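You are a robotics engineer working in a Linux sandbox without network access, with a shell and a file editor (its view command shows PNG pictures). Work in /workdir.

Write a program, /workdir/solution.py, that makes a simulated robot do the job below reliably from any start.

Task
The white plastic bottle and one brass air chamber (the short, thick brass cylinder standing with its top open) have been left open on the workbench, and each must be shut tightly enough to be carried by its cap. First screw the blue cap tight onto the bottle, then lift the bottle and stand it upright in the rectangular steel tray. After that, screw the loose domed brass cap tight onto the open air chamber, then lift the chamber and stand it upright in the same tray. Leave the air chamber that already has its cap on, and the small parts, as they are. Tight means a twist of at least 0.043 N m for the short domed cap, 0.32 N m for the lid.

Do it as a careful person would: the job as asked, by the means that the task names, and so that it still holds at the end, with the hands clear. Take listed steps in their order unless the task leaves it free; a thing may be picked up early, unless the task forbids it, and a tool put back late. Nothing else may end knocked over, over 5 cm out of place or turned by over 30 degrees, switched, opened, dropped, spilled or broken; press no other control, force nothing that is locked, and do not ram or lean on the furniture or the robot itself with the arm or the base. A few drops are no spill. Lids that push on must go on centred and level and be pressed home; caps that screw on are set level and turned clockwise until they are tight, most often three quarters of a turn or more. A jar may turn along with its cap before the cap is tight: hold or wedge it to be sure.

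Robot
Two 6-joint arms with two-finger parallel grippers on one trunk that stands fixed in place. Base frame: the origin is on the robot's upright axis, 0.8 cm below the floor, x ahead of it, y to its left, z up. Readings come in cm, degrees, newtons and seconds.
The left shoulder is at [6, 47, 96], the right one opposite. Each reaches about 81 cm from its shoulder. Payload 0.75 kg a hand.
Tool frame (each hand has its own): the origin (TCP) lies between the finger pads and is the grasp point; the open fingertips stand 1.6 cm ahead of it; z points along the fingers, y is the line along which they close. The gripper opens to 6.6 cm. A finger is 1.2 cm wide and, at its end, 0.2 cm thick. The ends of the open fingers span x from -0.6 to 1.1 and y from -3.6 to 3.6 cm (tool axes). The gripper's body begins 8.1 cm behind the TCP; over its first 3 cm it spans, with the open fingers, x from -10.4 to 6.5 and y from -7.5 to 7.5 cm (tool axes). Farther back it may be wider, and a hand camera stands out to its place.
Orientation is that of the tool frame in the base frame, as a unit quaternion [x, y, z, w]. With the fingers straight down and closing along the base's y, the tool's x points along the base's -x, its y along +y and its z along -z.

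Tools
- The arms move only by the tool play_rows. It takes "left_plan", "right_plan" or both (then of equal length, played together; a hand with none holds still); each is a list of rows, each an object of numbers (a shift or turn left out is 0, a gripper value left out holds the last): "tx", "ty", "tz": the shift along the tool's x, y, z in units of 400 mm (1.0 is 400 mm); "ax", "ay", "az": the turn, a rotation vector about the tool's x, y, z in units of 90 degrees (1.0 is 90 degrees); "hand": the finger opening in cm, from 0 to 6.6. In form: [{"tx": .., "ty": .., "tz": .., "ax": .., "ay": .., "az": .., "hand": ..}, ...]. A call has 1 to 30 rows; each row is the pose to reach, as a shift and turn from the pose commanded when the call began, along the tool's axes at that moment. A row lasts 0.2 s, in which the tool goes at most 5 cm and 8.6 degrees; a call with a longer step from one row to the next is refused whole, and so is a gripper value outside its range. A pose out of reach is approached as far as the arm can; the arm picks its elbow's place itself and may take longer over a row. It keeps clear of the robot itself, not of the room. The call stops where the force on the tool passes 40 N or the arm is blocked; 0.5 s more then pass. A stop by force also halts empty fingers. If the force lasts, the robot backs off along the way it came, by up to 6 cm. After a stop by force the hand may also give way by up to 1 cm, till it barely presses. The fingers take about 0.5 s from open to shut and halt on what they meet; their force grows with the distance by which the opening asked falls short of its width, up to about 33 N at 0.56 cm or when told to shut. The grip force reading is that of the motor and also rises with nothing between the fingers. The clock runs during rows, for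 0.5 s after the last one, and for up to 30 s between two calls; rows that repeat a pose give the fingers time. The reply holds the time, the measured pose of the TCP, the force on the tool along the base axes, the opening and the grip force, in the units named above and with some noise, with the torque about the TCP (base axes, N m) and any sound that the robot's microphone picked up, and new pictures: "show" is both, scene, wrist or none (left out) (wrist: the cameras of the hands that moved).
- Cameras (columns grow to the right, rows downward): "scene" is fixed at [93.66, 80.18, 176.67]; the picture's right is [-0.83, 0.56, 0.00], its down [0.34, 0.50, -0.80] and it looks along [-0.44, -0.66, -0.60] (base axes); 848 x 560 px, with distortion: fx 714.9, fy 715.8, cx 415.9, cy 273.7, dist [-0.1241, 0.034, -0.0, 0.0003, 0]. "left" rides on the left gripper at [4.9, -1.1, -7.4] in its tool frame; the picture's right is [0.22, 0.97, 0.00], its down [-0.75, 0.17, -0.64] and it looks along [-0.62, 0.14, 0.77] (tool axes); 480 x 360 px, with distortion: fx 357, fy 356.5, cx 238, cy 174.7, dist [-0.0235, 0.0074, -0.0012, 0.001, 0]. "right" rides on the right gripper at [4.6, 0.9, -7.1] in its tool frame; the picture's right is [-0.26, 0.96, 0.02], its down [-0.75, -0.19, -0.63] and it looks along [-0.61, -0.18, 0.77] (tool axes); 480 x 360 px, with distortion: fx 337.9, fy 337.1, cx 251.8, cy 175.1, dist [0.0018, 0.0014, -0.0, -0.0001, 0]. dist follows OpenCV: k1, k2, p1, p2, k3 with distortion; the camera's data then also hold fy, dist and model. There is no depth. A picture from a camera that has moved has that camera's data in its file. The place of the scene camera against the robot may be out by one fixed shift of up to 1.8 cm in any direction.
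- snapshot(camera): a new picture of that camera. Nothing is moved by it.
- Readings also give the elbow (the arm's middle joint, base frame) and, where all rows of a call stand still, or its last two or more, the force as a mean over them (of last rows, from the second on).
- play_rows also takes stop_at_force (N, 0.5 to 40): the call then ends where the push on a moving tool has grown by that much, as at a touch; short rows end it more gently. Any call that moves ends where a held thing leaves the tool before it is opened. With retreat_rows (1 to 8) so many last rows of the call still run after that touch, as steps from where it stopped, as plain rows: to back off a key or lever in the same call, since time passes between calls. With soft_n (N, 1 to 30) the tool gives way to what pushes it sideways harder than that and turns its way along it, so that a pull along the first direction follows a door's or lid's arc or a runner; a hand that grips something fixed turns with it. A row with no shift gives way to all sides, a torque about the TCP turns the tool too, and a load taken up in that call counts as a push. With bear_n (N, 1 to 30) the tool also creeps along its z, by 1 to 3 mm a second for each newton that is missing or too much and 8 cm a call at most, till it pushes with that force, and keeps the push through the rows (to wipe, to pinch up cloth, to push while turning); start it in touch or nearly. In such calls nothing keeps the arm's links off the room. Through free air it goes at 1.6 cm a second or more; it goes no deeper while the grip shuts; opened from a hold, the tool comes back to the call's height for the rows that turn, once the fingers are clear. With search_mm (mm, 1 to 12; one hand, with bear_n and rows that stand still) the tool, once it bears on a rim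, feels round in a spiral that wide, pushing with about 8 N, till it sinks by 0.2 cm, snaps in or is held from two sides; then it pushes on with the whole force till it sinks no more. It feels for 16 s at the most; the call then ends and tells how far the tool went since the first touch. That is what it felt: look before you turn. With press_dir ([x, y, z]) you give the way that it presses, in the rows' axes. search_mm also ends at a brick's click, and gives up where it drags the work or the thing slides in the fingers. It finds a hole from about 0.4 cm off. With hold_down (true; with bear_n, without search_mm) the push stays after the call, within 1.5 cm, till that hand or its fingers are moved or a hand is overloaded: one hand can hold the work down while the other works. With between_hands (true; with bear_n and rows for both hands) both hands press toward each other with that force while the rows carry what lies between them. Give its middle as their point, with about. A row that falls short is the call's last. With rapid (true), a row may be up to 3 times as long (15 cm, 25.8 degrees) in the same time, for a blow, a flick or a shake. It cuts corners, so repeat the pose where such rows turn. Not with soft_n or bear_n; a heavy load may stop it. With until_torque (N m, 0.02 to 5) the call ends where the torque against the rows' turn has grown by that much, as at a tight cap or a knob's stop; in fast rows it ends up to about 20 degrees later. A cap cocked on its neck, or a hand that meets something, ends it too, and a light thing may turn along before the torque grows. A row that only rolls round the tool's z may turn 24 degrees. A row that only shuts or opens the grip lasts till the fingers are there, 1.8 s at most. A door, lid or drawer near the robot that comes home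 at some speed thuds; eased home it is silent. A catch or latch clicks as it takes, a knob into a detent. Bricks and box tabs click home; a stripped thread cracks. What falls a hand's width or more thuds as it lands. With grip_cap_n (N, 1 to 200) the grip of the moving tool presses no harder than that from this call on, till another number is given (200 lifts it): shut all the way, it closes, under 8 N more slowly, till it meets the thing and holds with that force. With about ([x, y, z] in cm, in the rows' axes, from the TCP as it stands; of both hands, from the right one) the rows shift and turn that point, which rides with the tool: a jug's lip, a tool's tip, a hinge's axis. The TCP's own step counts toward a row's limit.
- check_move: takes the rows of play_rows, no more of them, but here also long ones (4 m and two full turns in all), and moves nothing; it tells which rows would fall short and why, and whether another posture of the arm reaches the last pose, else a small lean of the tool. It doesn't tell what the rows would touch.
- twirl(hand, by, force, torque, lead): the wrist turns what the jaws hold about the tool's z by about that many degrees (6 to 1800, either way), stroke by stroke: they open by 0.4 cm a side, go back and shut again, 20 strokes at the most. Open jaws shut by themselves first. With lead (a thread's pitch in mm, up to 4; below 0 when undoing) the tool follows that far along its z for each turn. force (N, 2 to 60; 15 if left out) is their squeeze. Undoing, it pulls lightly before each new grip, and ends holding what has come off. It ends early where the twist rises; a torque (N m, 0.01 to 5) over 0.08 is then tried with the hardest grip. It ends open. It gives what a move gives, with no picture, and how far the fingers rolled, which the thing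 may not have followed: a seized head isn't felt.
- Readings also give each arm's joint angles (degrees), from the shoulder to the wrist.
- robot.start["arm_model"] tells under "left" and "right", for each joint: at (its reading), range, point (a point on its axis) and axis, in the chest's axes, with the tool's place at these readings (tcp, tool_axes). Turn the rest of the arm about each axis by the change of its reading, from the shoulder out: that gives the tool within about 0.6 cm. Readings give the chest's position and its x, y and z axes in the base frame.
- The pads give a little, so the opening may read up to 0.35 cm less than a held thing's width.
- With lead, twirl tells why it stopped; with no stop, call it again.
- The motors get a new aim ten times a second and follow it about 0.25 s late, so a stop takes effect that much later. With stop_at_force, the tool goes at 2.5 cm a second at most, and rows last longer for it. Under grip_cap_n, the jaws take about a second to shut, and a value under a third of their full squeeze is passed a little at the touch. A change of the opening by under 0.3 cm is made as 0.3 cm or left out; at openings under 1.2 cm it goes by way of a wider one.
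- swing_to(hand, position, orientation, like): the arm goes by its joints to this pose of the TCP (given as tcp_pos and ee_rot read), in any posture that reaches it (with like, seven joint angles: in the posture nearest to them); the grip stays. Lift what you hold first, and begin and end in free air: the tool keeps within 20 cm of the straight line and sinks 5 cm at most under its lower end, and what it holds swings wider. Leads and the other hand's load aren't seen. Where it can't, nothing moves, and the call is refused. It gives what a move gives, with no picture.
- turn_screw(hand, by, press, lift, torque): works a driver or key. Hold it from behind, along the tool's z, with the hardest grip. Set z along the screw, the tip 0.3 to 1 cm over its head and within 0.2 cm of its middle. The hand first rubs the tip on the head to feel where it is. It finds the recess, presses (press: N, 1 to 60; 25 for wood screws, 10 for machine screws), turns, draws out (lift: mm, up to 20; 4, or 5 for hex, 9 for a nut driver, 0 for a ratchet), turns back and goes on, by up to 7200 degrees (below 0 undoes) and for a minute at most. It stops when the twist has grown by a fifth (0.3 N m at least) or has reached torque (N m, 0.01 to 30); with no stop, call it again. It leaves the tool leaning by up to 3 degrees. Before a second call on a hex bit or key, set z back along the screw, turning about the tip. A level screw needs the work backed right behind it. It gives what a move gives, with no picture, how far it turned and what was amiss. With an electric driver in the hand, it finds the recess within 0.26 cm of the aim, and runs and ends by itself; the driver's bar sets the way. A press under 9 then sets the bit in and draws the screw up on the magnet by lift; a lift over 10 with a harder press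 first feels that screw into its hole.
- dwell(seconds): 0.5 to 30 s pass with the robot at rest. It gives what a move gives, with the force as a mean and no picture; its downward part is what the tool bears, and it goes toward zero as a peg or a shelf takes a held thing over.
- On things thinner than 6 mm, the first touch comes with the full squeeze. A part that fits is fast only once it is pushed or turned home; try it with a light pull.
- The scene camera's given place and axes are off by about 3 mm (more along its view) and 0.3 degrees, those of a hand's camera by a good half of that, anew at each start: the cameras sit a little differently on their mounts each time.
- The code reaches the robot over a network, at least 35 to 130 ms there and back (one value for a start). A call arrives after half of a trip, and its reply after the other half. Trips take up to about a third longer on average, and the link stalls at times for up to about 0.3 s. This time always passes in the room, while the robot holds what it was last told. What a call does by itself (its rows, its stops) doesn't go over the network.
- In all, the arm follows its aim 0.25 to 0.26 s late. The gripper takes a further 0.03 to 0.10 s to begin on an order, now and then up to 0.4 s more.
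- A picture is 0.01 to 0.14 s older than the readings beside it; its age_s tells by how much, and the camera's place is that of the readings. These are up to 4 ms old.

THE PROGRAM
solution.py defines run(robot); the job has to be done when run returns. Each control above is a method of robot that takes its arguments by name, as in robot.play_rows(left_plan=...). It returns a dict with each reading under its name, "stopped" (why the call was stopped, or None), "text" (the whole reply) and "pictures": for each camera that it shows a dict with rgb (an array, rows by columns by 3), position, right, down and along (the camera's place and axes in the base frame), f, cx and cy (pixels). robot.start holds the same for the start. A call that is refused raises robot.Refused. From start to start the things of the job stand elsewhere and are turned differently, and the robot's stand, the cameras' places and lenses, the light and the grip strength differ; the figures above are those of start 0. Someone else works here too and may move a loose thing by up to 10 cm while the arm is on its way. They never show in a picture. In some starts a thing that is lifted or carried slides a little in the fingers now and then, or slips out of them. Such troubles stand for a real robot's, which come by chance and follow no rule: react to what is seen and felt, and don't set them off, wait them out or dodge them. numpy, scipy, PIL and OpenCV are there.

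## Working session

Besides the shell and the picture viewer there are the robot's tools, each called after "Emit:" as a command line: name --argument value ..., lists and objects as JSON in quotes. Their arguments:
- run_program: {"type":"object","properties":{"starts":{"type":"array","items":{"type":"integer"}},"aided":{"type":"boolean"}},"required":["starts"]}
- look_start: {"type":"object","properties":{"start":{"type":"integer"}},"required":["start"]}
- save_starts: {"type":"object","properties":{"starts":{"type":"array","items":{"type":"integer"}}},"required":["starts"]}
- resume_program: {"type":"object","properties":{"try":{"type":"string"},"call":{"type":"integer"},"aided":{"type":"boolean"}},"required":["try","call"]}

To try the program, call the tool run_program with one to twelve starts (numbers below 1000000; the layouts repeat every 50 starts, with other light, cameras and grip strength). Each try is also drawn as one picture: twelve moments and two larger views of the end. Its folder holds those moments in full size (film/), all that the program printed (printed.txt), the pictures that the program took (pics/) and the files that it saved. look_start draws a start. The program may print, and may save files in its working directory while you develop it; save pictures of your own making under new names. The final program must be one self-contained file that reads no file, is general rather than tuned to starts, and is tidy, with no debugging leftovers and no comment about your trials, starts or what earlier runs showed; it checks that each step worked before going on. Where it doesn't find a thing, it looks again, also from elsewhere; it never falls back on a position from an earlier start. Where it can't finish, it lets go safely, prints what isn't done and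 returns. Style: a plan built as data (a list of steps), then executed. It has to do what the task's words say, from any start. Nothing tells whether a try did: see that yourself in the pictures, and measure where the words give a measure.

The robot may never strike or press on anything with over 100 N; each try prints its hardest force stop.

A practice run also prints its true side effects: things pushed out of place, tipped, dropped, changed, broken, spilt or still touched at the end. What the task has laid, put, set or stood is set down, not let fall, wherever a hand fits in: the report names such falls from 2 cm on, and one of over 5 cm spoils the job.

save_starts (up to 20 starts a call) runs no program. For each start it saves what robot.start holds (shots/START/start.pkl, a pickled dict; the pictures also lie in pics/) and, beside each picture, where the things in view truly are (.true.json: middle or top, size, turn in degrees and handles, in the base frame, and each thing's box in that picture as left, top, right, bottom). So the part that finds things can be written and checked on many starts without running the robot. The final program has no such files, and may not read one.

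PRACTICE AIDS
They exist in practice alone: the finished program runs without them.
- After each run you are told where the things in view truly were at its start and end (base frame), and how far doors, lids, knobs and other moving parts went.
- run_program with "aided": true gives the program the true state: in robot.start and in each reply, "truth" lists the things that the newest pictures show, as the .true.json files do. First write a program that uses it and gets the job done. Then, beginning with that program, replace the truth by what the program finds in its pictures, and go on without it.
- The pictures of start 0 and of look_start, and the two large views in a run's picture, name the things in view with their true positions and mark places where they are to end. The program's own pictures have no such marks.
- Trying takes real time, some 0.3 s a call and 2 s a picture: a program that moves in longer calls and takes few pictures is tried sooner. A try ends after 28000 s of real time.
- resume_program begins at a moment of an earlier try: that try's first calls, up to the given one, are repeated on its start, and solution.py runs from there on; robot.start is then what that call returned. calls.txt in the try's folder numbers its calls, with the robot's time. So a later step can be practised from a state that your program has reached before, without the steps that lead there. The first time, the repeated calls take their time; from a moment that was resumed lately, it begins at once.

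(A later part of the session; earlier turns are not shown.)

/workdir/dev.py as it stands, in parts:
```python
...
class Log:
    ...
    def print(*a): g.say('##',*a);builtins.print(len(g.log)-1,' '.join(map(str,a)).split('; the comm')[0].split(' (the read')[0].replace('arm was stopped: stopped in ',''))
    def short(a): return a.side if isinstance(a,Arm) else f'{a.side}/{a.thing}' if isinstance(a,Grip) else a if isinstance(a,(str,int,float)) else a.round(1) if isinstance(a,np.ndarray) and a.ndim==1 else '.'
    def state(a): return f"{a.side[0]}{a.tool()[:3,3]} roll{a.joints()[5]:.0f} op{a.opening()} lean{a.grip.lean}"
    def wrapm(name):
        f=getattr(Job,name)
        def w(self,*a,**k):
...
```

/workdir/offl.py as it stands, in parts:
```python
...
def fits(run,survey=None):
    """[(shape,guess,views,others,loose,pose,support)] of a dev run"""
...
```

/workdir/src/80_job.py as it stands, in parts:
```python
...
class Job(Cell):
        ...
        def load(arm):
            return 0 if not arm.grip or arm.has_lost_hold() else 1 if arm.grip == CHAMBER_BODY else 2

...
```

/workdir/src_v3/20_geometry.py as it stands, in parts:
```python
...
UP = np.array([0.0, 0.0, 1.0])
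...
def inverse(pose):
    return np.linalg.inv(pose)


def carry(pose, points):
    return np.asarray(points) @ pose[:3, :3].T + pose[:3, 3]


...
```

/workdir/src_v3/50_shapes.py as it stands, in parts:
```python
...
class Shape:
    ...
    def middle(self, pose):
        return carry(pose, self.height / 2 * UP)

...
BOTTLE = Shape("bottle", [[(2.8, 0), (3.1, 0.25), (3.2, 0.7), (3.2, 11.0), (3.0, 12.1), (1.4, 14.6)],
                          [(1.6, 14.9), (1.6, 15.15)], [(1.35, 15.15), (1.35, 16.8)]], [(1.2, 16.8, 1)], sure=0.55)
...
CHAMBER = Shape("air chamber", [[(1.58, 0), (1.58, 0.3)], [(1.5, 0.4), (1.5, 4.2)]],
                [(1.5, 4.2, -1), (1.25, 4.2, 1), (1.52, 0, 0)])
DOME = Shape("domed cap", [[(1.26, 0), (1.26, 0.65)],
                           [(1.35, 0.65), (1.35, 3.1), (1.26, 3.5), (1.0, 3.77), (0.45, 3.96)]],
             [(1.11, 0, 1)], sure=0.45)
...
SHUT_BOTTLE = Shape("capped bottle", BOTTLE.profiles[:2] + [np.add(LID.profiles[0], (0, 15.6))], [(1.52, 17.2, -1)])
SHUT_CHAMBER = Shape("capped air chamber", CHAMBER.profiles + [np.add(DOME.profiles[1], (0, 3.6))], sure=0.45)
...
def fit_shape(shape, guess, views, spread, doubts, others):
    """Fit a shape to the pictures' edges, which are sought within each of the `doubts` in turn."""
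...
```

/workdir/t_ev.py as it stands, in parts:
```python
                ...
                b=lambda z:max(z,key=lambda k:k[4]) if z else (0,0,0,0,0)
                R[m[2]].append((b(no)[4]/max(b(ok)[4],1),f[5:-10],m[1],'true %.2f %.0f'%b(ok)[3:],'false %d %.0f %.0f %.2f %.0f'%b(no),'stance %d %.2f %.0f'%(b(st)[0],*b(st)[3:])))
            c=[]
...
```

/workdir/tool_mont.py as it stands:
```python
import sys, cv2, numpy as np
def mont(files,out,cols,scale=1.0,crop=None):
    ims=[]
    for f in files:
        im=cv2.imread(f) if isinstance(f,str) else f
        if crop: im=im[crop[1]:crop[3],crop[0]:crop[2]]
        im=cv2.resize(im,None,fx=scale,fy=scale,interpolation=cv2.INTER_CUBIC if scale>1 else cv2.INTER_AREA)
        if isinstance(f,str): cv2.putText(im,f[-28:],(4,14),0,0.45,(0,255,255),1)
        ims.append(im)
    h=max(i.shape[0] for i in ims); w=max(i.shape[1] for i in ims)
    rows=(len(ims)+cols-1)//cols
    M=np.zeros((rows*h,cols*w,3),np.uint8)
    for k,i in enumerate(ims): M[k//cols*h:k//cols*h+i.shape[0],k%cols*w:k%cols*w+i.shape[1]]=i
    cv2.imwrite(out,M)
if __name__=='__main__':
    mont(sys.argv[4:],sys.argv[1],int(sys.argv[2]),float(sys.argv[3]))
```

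```bash
cd /workdir && export OMP_NUM_THREADS=1 OPENBLAS_NUM_THREADS=1 && sed -n 30,60p offl.py && cat > t_off.py <<'E'
from offl import *
out=[]
for f in sorted(glob.glob('runs/*/state.pkl')):
    if int(f[5:8])<25: continue
    F=pickle.load(open(f,'rb'))[0]
    for a,b in zip(F,F[1:]):
        if a[0]=='domed cap' and b[0]=='air chamber' and len(a[2])==1==len(b[2]) and a[4]:
            d=b[2][0][3]@inverse(a[2][0][3])@a[5]
            out.append((round(float(np.linalg.norm((DOME.middle(d)-CHAMBER.middle(b[5]))[:2])),2),round(float(np.linalg.norm((d[:3,3]-carry(b[5],4.2*UP))[:2])),2),round(float(b[6]),2),f[5:-10]))
print(*sorted(out,reverse=True)[:12],len(out),sep='\n');print(sorted(o[1] for o in out)[-8:])
E
python t_off.py
```

```text
    L=pickle.load(open(f'/workdir/runs/{run}/log.pkl','rb'));_,arms,_=replay(state);link=arms['left'].link;V=[]
    for a,v in zip(arms.values(),A): a.offsets,a.sag,a.mount_error,a.mount=v
    for i,(n,k,r) in enumerate(L):
        link.readings.update(r)
        for h,p in (r.get('pictures') or {}).items():
            if h in arms and i:
                v=View(arms[h],dict(p,rgb=cv2.imdecode(np.frombuffer(p['rgb'],np.uint8),1)));v.call=i;v.truth=r.get('truth');V.append(v)
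    return z,P,V
SH={s.name:s for s in (BOTTLE,LID,CHAMBER,DOME,TRAY,SHUT_BOTTLE,SHUT_CHAMBER)}
def fits(run,survey=None):
    """[(shape,guess,views,others,loose,pose,support)] of a dev run"""
    L=pickle.load(open(f'/workdir/runs/{run}/log.pkl','rb'));S=pickle.load(open(f'/workdir/runs/{run}/state.pkl','rb'))
    link=Link(Fake(L[0][2]));arms={h:Arm(link,h) for h in('left','right')};R={}
    for x,v in zip(arms.values(),S[3]): x.offsets,x.sag,x.mount_error,x.mount=v
    for i,(n,k,r) in enumerate(L): link.readings.update(r);R[i]=dict(link.readings)
    def mk(c,h,pose,tool,clear):
        link.readings=R[c];p=L[c][2]['pictures'][h];v=View(arms[h],dict(p,rgb=cv2.imdecode(np.frombuffer(p['rgb'],np.uint8),1)))
        v.call,v.pose,v.tool,v.clear,v.truth=c,pose,tool,cv2.imdecode(clear,0),{t['name']:t for t in L[c][2].get('truth') or []};return v
    return [(SH[n],g,[mk(*v) for v in V],[(SH[a],b) for a,b in O],lo,p,s) for n,g,V,O,lo,p,s in S[0] if (len(V)<16 if survey is None else len(V)>15 and abs(V[-1][0]-survey[0])<4 and n==survey[1]) and n in SH]
(0.77, 1.14, 0.82, '036_start68')
(0.7, 1.1, 0.83, '034_start68')
(0.48, 0.48, 0.84, '041_start9')
(0.47, 0.89, 0.83, '037_start176')
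(0.46, 0.83, 0.82, '034_start62')
(0.21, 0.19, 0.8, '038_start7')
(0.19, 0.14, 0.76, '026_start27')
(0.17, 0.12, 0.81, '028_start55')
(0.16, 0.15, 0.77, '034_start68')
(0.16, 0.07, 0.86, '026_start4')
(0.15, 0.15, 0.83, '036_start29')
(0.14, 0.15, 0.8, '025_start11')
46
[0.15, 0.15, 0.19, 0.48, 0.83, 0.89, 1.1, 1.14]
```

```bash
cd /workdir && export OMP_NUM_THREADS=1 OPENBLAS_NUM_THREADS=1 && cat > t_hyp.py <<'E'
from offl import *
for a in sys.argv[1:]:
    run,c,name=a.split(':');name=name.replace('_',' ')
    sh,g,V,O,lo,p,s=fits(run,(int(c),name))[0];out=[]
    for shape in ((BOTTLE,SHUT_BOTTLE) if 'bottle' in name else (CHAMBER,SHUT_CHAMBER)):
        f=max((fit_shape(shape,p,V,[.7,.7,.15,0,0,0],d,O) for d in ((.5,.2,0),(0,0))),key=lambda f:f.evidence);out.append('%.2f %.0f'%f[1:])
    print(a,'open',out[0],'shut',out[1],flush=True)
E
python t_hyp.py 036_start68:52:bottle 036_start12:52:bottle 036_start29:52:bottle 041_start10:52:bottle 041_start9:52:bottle 037_start176:52:bottle 041_start10:298:capped_bottle 041_start9:251:capped_bottle 041_start7:460:capped_bottle 036_start12:354:capped_bottle 036_start120:246:capped_bottle 037_start176:330:capped_bottle > /tmp/h1 & python t_hyp.py 036_start68:52:air_chamber 036_start12:52:air_chamber 041_start9:321:air_chamber 037_start176:52:air_chamber 041_start9:251:capped_air_chamber 041_start7:534:capped_air_chamber 038_start9:404:capped_air_chamber; wait; cat /tmp/h1
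```

```text
036_start68:52:air_chamber open 0.81 302 shut 0.66 147
036_start12:52:air_chamber open 0.82 312 shut 0.62 124
041_start9:321:air_chamber open 0.86 385 shut 0.64 152
037_start176:52:air_chamber open 0.72 179 shut 0.63 88
041_start9:251:capped_air_chamber open 0.55 100 shut 0.62 122
041_start7:534:capped_air_chamber open 0.57 35 shut 0.79 67
038_start9:404:capped_air_chamber open 0.53 89 shut 0.81 199
036_start68:52:bottle open 0.90 492 shut 0.75 354
036_start12:52:bottle open 0.78 403 shut 0.60 230
036_start29:52:bottle open 0.68 301 shut 0.58 208
041_start10:52:bottle open 0.84 525 shut 0.74 419
041_start9:52:bottle open 0.84 503 shut 0.71 367
037_start176:52:bottle open 0.85 564 shut 0.71 393
041_start10:298:capped_bottle open 0.62 237 shut 0.78 439
041_start9:251:capped_bottle open 0.54 154 shut 0.69 360
041_start7:460:capped_bottle open 0.52 128 shut 0.78 560
036_start12:354:capped_bottle open 0.59 209 shut 0.79 452
036_start120:246:capped_bottle open 0.55 95 shut 0.74 230
037_start176:330:capped_bottle open 0.71 193 shut 0.86 301
```

```bash
cd /workdir && ls && wc -l src/*.py && cat ed.py && cat src/60_arm.py
```

```text
clutter.pkl
dev.py
dev_old.py
e1.py
e2.py
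e3.py
e4.py
e5.py
e6.py
e7.py
e8.py
e9.py
ed.py
explib.py
inj.py
inj_all.py
inj_drop.py
inj_probe.py
o1
o2
offl.py
pics
runs
shots
sim.py
solution.py
src
src_v1
src_v2
src_v3
start0
t_a.py
t_bench.py
t_cal.py
t_cal2.py
t_calls.py
t_chk.py
t_cov.py
t_def.py
t_det.py
t_dist.py
t_eng.py
t_ev.py
t_finger.py
t_fit.py
t_force.py
t_held.py
t_held2.py
t_held3.py
t_hits.py
t_hyp.py
t_lid.py
t_many.py
t_many2.py
t_mv.py
t_off.py
t_prof.py
t_q.py
t_rel.py
t_seat.py
t_servo.py
t_show.py
t_sift.py
t_sl.py
t_sv.py
t_tw.py
t_tw2.py
t_tw3.py
tool_kin.py
tool_mont.py
tool_pnp.py
tool_truth.py
tr.sh
v
   21 src/10_head.py
  149 src/20_geometry.py
   94 src/30_camera.py
  110 src/40_calib.py
  151 src/50_shapes.py
  143 src/55_find.py
  182 src/60_arm.py
  256 src/70_cell.py
  477 src/80_job.py
   98 src/90_plan.py
 1681 total
import glob
def _f(k): return glob.glob(f'/workdir/src/{k}*.py')[0] if k[0].isdigit() else '/workdir/'+k
def sub(k,a,b,n=1):
    s=open(_f(k)).read();assert s.count(a)>=1,(k,a);open(_f(k),'w').write(s.replace(a,b) if n==0 else s.replace(a,b,n))
def between(k,a,b,new):
    s=open(_f(k)).read();i=s.index(a);j=s.index(b,i) if b else len(s);open(_f(k),'w').write(s[:i]+new+s[j:])
# ---------------------------------------------------------------- the arms

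STICTION = np.array([0.12, 1.0, 0.4, 0.12, 0.15, 0.15])  # how far each joint's aim must lead it to move it
DROOP = np.array([0.0, 0.9, 0.45, 0.0, 0.0, 0.0])        # how far each joint hangs below its aim
ROLL_FRICTION = 0.03                                     # N m that the wrist reads when it rolls freely
ROW_UNITS = {"tx": 40.0, "ty": 40.0, "tz": 40.0, "ax": 90.0, "ay": 90.0, "az": 90.0}

# Balls (x, y, z, radius) round the hand in the tool frame; a finger's y is counted from its pad.
HAND_BALLS = np.array([(0, -5.2, -10, 2.6), (0, 0, -10.5, 3.2), (0, 5.2, -10, 2.6), (4.7, 0, -7.8, 2.0),
                       (3.5, 0, -10.5, 2.8), (-4, 0, -11.5, 2.8), (-7.7, 0, -11.5, 3.2), (0, 0, -15, 3.5)])
FINGER_BALLS = np.array([(0.4, 0.2, 1.1, 0.5), (0.3, 0.5, -0.1, 0.8), (0.1, 0.9, -1.7, 1.2), (0, 1.4, -3.7, 1.8),
                         (-0.8, 1.8, -6.3, 2.1)])


def fingertip_height(tool):
    return carry(tool, [(-0.6, 0, 1.6), (1.1, 0, 1.6)])[:, 2].min()


def row(move=np.zeros(6), **more):
    return {key: float(value / size) for (key, size), value in zip(ROW_UNITS.items(), move)} | more


class Link:
    """Passes calls to the robot and keeps its newest readings."""

    def __init__(self, robot):
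        self.robot, self.readings = robot, dict(robot.start)

    def __call__(self, control, **arguments):
        try:
            reply = getattr(self.robot, control)(**arguments)
        except self.robot.Refused as refusal:
            raise Failed(f"{control} was refused: {refusal}") from None
        self.readings.update(reply)
        return reply


class Arm:
    """An arm that is told true poses: it allows for its joints' offsets and stiction."""

    def __init__(self, link, side):
        self.link, self.side = link, side
        self.chain = Chain(link.readings["arm_model"][side], np.array(link.readings["chest position"]))
        self.mount = inverse(self.read()) @ camera_pose(link.readings["pictures"][side])
        self.offsets, self.sag, self.mount_error = np.zeros(6), np.zeros(4), np.zeros(6)
        self.slack = np.zeros(6)
        self.grip = self.held = None  # how it holds a thing, and that thing's pose in the tool frame

    def reading(self, name):
        return np.array(self.link.readings[f"{self.side}_{name}"], float)

    def joints(self):
        return self.chain.from_reading(self.reading("joint angles"))

    def opening(self):
        return float(self.reading("opening"))

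    def read(self):
        pose = shift(*self.reading("tcp_pos"))
        pose[:3, :3] = Rotation.from_quat(self.reading("ee_rot")).as_matrix()
        return pose

    def joint_errors(self, q):
        """True minus read joint angles: a fixed offset, and a sag that goes with the hand's leverage."""
        axes, points = self.chain.axes(q)
        lever = points[5] + 0.5 * self.chain.hand * axes[5] - points
        leverage = lever[:, 0] * axes[:, 1] - lever[:, 1] * axes[:, 0]
        return self.offsets + np.r_[0, self.sag / [40, 30, 10, 10], 0] * leverage

    def correction(self, q):
        return self.chain.forward(q + self.joint_errors(q)) @ inverse(self.chain.forward(q))

    def tool(self):
        return self.correction(self.joints()) @ self.read()

    def posture(self):
        """The true joint angles."""
        return self.joints() + self.joint_errors(self.joints())

    def solve(self, pose, twist=0.0):
        q = self.chain.solve(pose, twist=twist)
        if q is None:
            raise Failed(f"the {self.side} hand cannot reach {pose[:3, 3].round(1)}")
        return q

    def toward(self, point, lean=0.0, yaw=0.0):
        """The tool at a point, leaning away from the shoulder and turned by `yaw` from there."""
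        return hand_pose(point, bearing(point - self.chain.shoulder) + yaw, lean)

    def balls(self, q, opening):
        """Balls round the hand and the forearm at these true joint angles."""
        _, elbow, wrist, tool = self.chain.links(q)
        finger = FINGER_BALLS + [0, opening / 2, 0, 0]
        hand = np.r_[HAND_BALLS, finger, finger * [1, -1, 1, 1]]
        forearm = np.linspace(np.r_[wrist[:3, 3], 3.5], np.r_[elbow[:3, 3], 4.0], 8)
        return np.r_[np.c_[carry(tool, hand[:, :3]), hand[:, 3]], forearm]

    def lead(self, step):
        """The extra aim that carries joints across their stiction when they are to make this step."""
        before, self.slack = self.slack, np.where(np.abs(step) > 0.03, np.sign(step) * STICTION, self.slack)
        return self.slack - before

    def play(self, rows, **options):
        """Play rows; a stop or a push leaves the joints' aim where they stand."""
        reply = self.link("play_rows", **{f"{self.side}_plan": rows}, **options)
        if reply["stopped"] or "bear_n" in options:
            self.slack = DROOP
        return reply

    def swing(self, posture):
        """Go by the joints, in free air."""
        q = posture - self.joint_errors(posture)
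        self.lead(q - self.joints())
        goal = self.chain.forward(q + self.slack - DROOP)
        self.check(self.link("swing_to", hand=self.side, position=goal[:3, 3].tolist(), like=self.chain.to_reading(q),
                             orientation=Rotation.from_matrix(goal[:3, :3]).as_quat().tolist()))

    def check(self, reply):
        if reply["stopped"]:
            raise Failed(f"the {self.side} arm was stopped: {reply['stopped']}")

    def follow(self, steps):
        """Play one row for each step of the joints."""
        for first in range(0, len(steps), 30):
            q = self.joints() + self.slack - DROOP
            origin, rows = inverse(self.chain.forward(q)), []
            for step in steps[first:first + 30]:
                q = q + step + self.lead(step)
                rows.append(row(unscrew(origin @ self.chain.forward(q))))
            self.check(self.play(rows))

    def glide(self, pose, stride=1.0):
        """Go straight to a pose, `stride` cm a row at most, with a soft start and end."""
        start, end = self.posture(), self.solve(pose, self.posture()[3])
        move = unscrew(inverse(self.tool()) @ pose)
        count = int(1.35 * max(np.linalg.norm(move[:3]) / stride, np.linalg.norm(move[3:]) / 5,
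                               np.abs(end - start)[[0, 3, 5]].sum() / 7)) + 1
        times = np.arange(1, count + 1) / count
        self.follow(np.diff([start, *self.chain.line(start, end, times - 0.05 * np.sin(2 * np.pi * times))], axis=0))

    def settle(self, pose, near=(0.1, 0.1, 0.1), level=1.0, tries=10):
        """Nudge the tool until it is within `near` (tool axes) and `level` of a pose, sparing the sticky shoulder."""
        weights = 1 / np.r_[near, level, level, 3 * level]
        for _ in range(tries):
            tool = self.tool()
            miss = unscrew(inverse(tool) @ pose) * weights
            if np.abs(miss).max() < 1:
                return
            axes, points = self.chain.axes(self.posture())
            slopes = (np.c_[np.radians(np.cross(axes, tool[:3, 3] - points)) @ tool[:3, :3], axes @ tool[:3, :3]]
                      * weights).T
            for stiffness in (1e3, 0.5):
                step = np.linalg.solve(slopes.T @ slopes + np.diag([0.2, stiffness, 0.2, 0.2, 0.2, 0.1]) ** 2,
                                       slopes.T @ miss)
                if np.abs(slopes @ step - miss).max() < 0.7:
                    break
            self.follow([0.8 * step])

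    def set_opening(self, width):
        if abs(self.opening() - width) > 0.3:
            self.play([row(hand=width)] * 2)

    def roll(self, degrees, pace, sink=0.0, **options):
        """Roll about the fingers, `pace` degrees a row, going `sink` cm along them; tells why it was stopped."""
        moves = np.linspace(0, [0, 0, sink, 0, 0, degrees], int(np.clip(np.ceil(abs(degrees) / pace), 1, 30)) + 1)
        return self.play([row(move) for move in moves[1:]], **options)["stopped"]

    def twist(self):
        """The torque with which the fingers turn what they hold clockwise."""
        return -self.reading("moment") @ self.tool()[:3, 2] - ROLL_FRICTION

    def bear(self, force, **options):
        """Sink straight down until what is held presses with this force."""
        self.play([row()] * 5, bear_n=force, press_dir=(-self.tool()[2, :3]).tolist(), **options)

    def holds(self, thing):
        return bool(self.grip) and self.grip.thing == thing

    def has_lost_hold(self):
        return self.opening() < self.grip.width - 0.8
```

```bash
cd /workdir && cat src/70_cell.py
```

```text
# ---------------------------------------------------------------- both arms at the bench: looking and moving

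# Poses of the left hand (x, y, height over the bench, heading, lean); the right hand's are their mirror images.
PARK = (22, 42, 28, 0, 0)
SURVEYS = [[(16, 32, 28, -5, 0), (15, 13, 28, -15, 0), (26, 36, 28, -70, 0), (28, 12, 26, 55, 0),
            (44, 33, 25, -115, 0), (28, 22, 32, -45, 20), (26, 8, 26, 5, 15), (42, 22, 25, -25, 10)],
           [(36, 44, 26, -20, 0), (44, 42, 26, -150, 0), (36, 26, 26, 40, 0), (36, 22, 26, -140, 0),
            (34, 16, 26, -50, 5), (22, 20, 27, 20, 0)]]
THINGS = {"bottle": BOTTLE, "tray": TRAY, "chamber": CHAMBER, "lid": LID, "dome": DOME}
VESSEL_OF = {"lid": "bottle", "dome": "chamber"}
START_HEIGHT = 27.4  # about how high over the bench the hands begin
EASY_REACH = 67.0    # the things of the job are seldom farther than this from both shoulders
CLUTTER_HEIGHT = 2.0
TRAY_FLOOR = 0.4
TRUNK = (0.0, 0.0, 0.0, 200.0, 4.0)


class Cell:
    """The two arms, the bench, and what is known of each thing of the job."""

    def __init__(self, robot):
        self.link = Link(robot)
        self.left, self.right = Arm(self.link, "left"), Arm(self.link, "right")
        self.arms = {"left": self.left, "right": self.right}
        self.level = min(arm.tool()[2, 3] for arm in self.arms.values()) - START_HEIGHT
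        self.bench = None
        self.shapes = dict(THINGS)
        self.poses = {}  # a cap has none of its own while it is on its vessel
        self.tight = set()

    def other(self, arm):
        return self.left if arm is self.right else self.right

    def pose(self, thing):
        for arm in (self.right, self.left):
            if arm.holds(thing):
                return arm.tool() @ arm.held
        return self.poses[thing]

    def foot(self, thing):
        return self.shapes[thing].underside(self.pose(thing))

    def note(self, thing, pose):
        self.poses[thing] = pose
        for arm in self.arms.values():
            if arm.holds(thing):
                arm.held = inverse(arm.tool()) @ pose

    def floor(self, points):
        """The height of what things rest on at these points: the bench, or the tray's floor."""
        if "tray" not in self.poses:
            return self.level
        inside = np.abs(carry(inverse(self.poses["tray"]), points * [1, 1, 0] + self.level * UP)[..., :2]) < TRAY.half
        return self.level + TRAY_FLOOR * inside.all(-1)

    def is_capped(self, vessel):
        return self.shapes[vessel] is not THINGS[vessel]

    def is_tight(self, vessel):
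        return vessel in self.tight

    def is_upright(self, thing):
        return thing in self.poses and angle_between(self.pose(thing)[:3, 2], UP) < 10

    def is_in_tray(self, vessel):
        return self.is_tight(vessel) and self.is_upright(vessel) and self.floor(self.foot(vessel)) > self.level

    def things_but(self, *left_out):
        return [(self.shapes[thing], self.pose(thing)) for thing in self.poses if thing not in left_out]

    def obstacles(self, arm, *left_out):
        """Upright rods (x, y, bottom, top, radius) for all that an arm must keep clear of."""
        points = [carry(pose, shape.cloud) for shape, pose in self.things_but(*left_out)]
        points += [self.bench.clutter + CLUTTER_HEIGHT * UP] if self.bench else []
        rods = [np.c_[each[:, :2], 0 * each[:, 2], each[:, 2], np.full(len(each), 0.2)] for each in points]
        if arm:
            other = self.other(arm)
            rods.append(other.balls(other.posture(), other.opening())[:, [0, 1, 2, 2, 3]])
        return np.concatenate(rods + [[TRUNK]])

    def clearance(self, balls, rods):
        heights = balls[:, 2:3]
        above = np.maximum(np.maximum(heights - rods[:, 3], rods[:, 2] - heights), 0)
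        gaps = np.hypot(cdist(balls[:, :2], rods[:, :2]), above) - rods[:, 4]
        return min((gaps.min(1) - balls[:, 3]).min(), (balls[:, 2] - 2 * balls[:, 3]).min() - self.level + 2.5)

    def routes(self, arm, start, end):
        """Ways from one posture to another, with their costs: direct, over the top and round the side."""
        first, last = (arm.chain.forward(q)[:3, 3] for q in (start, end))
        sideways, step = unit(np.cross(last - first, UP)), abs(last[2] - first[2])
        for rise, aside in itertools.product((-step, -step / 2, 0, 2, 4.5, 8, 13, 20), (0, 6, -6, 13, -13)):
            height = max(first[2], last[2]) + rise
            a, b = (np.r_[point[:2], max(point[2], height)] for point in (first, last))
            vias = [(start, a, height > first[2] + 0.5), ((start + end) / 2, (a + b) / 2 + aside * sideways, aside),
                    (end, b, height > last[2] + 0.5)]
            route = [start] + [arm.chain.carried(q, point) for q, point, needed in vias if needed] + [end]
            yield max(rise, 0) * (6 if arm.grip else 2) + abs(aside) + 2 * len(route), route

    def travel(self, arm, pose):
        """Take the hand, with what it holds, to a pose by the shortest and lowest way that is clear."""
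        rods = self.obstacles(arm, arm.grip and arm.grip.thing)

        def room(q):
            balls = arm.balls(q, arm.opening())
            if arm.grip:
                load = carry(arm.chain.forward(q) @ arm.held, self.shapes[arm.grip.thing].cloud)
                balls = np.r_[balls, np.c_[load, np.zeros(len(load))]]
            return self.clearance(balls, rods)

        def risk(a, b):
            gaps = [room(q) for q in arm.chain.line(a, b, np.linspace(0, 1, int(np.abs(b - a)[:5].max() / 2.5) + 8))]
            wanted = min([5.0 if arm.chain.is_swing(a, b) else 3.0] + gaps[:1] * (a is start) + gaps[-1:] * (b is end))
            return np.inf if min(gaps) < least else 12 * max(wanted - min(gaps), 0) ** 2

        start, end = arm.posture(), arm.solve(pose)
        least, best, lowest_cost = min(room(start), room(end), 1.2) - 0.5, None, np.inf
        for cost, route in sorted(self.routes(arm, start, end), key=lambda each: each[0]):
            for a, b in zip(route, route[1:]):
                cost += risk(a, b) if cost < lowest_cost else 0
            if cost < lowest_cost:
                best, lowest_cost = route, cost
        if best is None:
            raise Failed(f"the {arm.side} hand has no clear way to {pose[:3, 3].round(1)}")
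        for a, b in zip(best, best[1:]):
            aloft = not arm.grip and min(arm.chain.forward(q)[2, 3] for q in (a, b)) > self.level + 24
            if aloft or arm.chain.is_swing(a, b):
                arm.swing(b)
            else:
                arm.glide(arm.chain.forward(b), 1.5 if arm.grip else 3.0)

    def station(self, arm, x, y, height, heading, lean):
        mirror = np.sign(arm.chain.shoulder[1])
        return hand_pose((x, y * mirror, self.level + height), heading * mirror, lean)

    def park(self, side):
        arm = self.arms[side]
        pose = self.station(arm, *PARK)
        if np.linalg.norm((arm.tool() - pose)[:3, 3]) > 3:
            self.travel(arm, pose)

    def look(self, arm):
        """A picture from a hand's camera, with the other arm masked out."""
        view, other = View(arm, self.link("snapshot", camera=arm.side)["pictures"][arm.side]), self.other(arm)
        for *centre, radius in other.balls(other.posture(), other.opening()):
            if (centre - view.pose[:3, 3]) @ view.pose[:3, 2] > radius:
                view.cover(view.clear, centre + 0.9 * ring(radius, 0) @ view.pose[:3, :3].T, 1)
        return view

    def look_from(self, arm, pose):
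        self.travel(arm, pose)
        self.link("dwell", seconds=0.5)
        return self.look(arm)

    def viewpoints(self, arm, thing):
        """Poses for looking at a thing from well above, the one from which most of it shows first."""
        other, rods, found = self.other(arm), self.obstacles(arm), []
        targets = carry(self.pose(thing), self.shapes[thing].cloud)
        screens = np.concatenate([other.balls(other.posture(), other.opening())]
                                 + [np.insert(carry(pose, shape.cloud), 3, 0, 1)
                                    for shape, pose in self.things_but(thing)])
        for yaw, lean in itertools.product(range(-80, 81, 20), range(0, 40, 5)):
            above = arm.toward(np.r_[self.foot(thing)[:2], self.level + 25], lean, yaw)
            heading = unit(np.cross(above[:3, 1], UP))
            pose = shift(*heading * (5 + lean / 8 - 30 * np.tan(np.radians(27 + lean)))) @ above
            q = arm.chain.solve(pose, REACH + 1)
            if q is not None and self.clearance(arm.balls(q, FULL_OPEN), rods) > 3:
                eye = (pose @ arm.mount)[:3, 3]
                lines = np.linspace(eye, targets, 40)[:-2]
                blocked = (cdist(lines.reshape(-1, 3), screens[:, :3]) < screens[:, 3] + 1).any(1)
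                found.append((blocked.reshape(lines.shape[:2]).any(0).mean() + lean / 120 + abs(yaw) / 1000, pose))
        return [pose for _, pose in sorted(found, key=lambda each: each[0])]

    def sees(self, thing, view, loose=False):
        """Whether a picture shows a thing about where it should be; if so, its pose is refined."""
        shape = self.shapes[thing]
        fit = find_nearby(shape, self.pose(thing), [view], self.things_but(thing), loose)
        if fit.support > shape.sure:
            self.note(thing, fit.pose)
        return fit.support > shape.sure

    def sees_in_hand(self, arm):
        """Whether a hand's camera shows what that hand holds; if so, its pose is refined."""
        thing, shape = arm.grip.thing, self.shapes[arm.grip.thing]
        fit = find_in_hand(shape, arm.tool() @ arm.held, self.look(arm), arm.grip.depth)
        if fit.support > shape.sure:
            self.note(thing, fit.pose)
        return fit.support > shape.sure

    def sight(self, arm, thing, loose=False):
        """Refine a thing's pose from where the hand is."""
        if not self.sees(thing, self.look(arm), loose):
            raise Failed(f"the {self.shapes[thing].name} is not seen where it should be")

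    def inspect(self, arm, thing, loose=False):
        """Refine a thing's pose from above, trying further viewpoints where one does not show it."""
        arm.set_opening(FULL_OPEN)
        if not any(self.sees(thing, self.look_from(arm, pose), loose) for pose in self.viewpoints(arm, thing)[:5:2]):
            raise Failed(f"the {self.shapes[thing].name} is not seen from above where it should be")

    def confirm(self, arm, thing):
        """Check that a thing still stands where it was measured."""
        shape, spread = self.shapes[thing], [0.15, 0.15, 0.1, 0.5, 0.5, 0.5]
        fit = fit_shape(shape, self.pose(thing), [self.look(arm)], spread, (0.3, 0.1, 0.0), self.things_but(thing))
        if fit.support < 0.45:
            raise Failed(f"the {shape.name} is no longer where it was")

    def find(self, thing, views):
        """Find a thing anywhere in these pictures; once the work has begun it may also have fallen over."""
        def odds(fit):
            distance = min(np.linalg.norm(fit.pose[:3, 3] - arm.chain.shoulder) for arm in self.arms.values())
            return fit.evidence * (1.0 if distance < EASY_REACH else 0.5)

        self.poses.pop(thing, None)
        shape, others = self.shapes[thing], self.things_but()
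        tips = (0, 90, 180) if self.bench and shape is not TRAY else (0,)
        fits = [fit for tip in tips for fit in find_anywhere(shape, tip, self.floor, views, others)]
        for fit in sorted(fits, key=odds, reverse=True):
            taken = any(other.gap(place, shape.middle(fit.pose)) < 0.5 for other, place in others
                        if TRAY not in (shape, other))
            if fit.support > shape.sure and not taken and not (self.bench and self.bench.explains(shape, fit)):
                ways = [fit.pose, shape.reversed(fit.pose)] if is_lying(fit.pose) else []
                fits = [fit] + [find_nearby(shape, pose, views, others) for pose in ways]
                self.poses[thing] = max(fits, key=lambda each: each.evidence).pose
                return

    def find_all(self, views):
        """Find all things anew, with any cap that has come off again; returns the names of the missing."""
        self.poses = {}
        for thing in THINGS:
            if not self.is_tight(VESSEL_OF.get(thing)):
                self.find(thing, views)
        for cap, vessel in VESSEL_OF.items():
            if cap in self.poses and self.is_capped(vessel):
                self.shapes[vessel] = THINGS[vessel]
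                self.find(vessel, views)
        return [shape.name for thing, shape in self.shapes.items()
                if thing not in self.poses and not (thing in VESSEL_OF and self.is_capped(VESSEL_OF[thing]))]

    def survey(self):
        """Picture the bench from many sides and find the things; the first pictures also calibrate the arms."""
        views = []
        for side, arm in self.arms.items():
            self.park(side)
            arm.set_opening(FULL_OPEN)
        for stations in SURVEYS:
            for side, arm in self.arms.items():
                views += [self.look_from(arm, self.station(arm, *station)) for station in stations]
                self.park(side)
            if not self.bench:
                self.level = calibrate([self.left, self.right], views)
            if not (missing := self.find_all(views)):
                self.bench = self.bench or Bench(self.level, views, self.things_but())
                return
        raise Failed("not found: " + ", ".join(missing))
```

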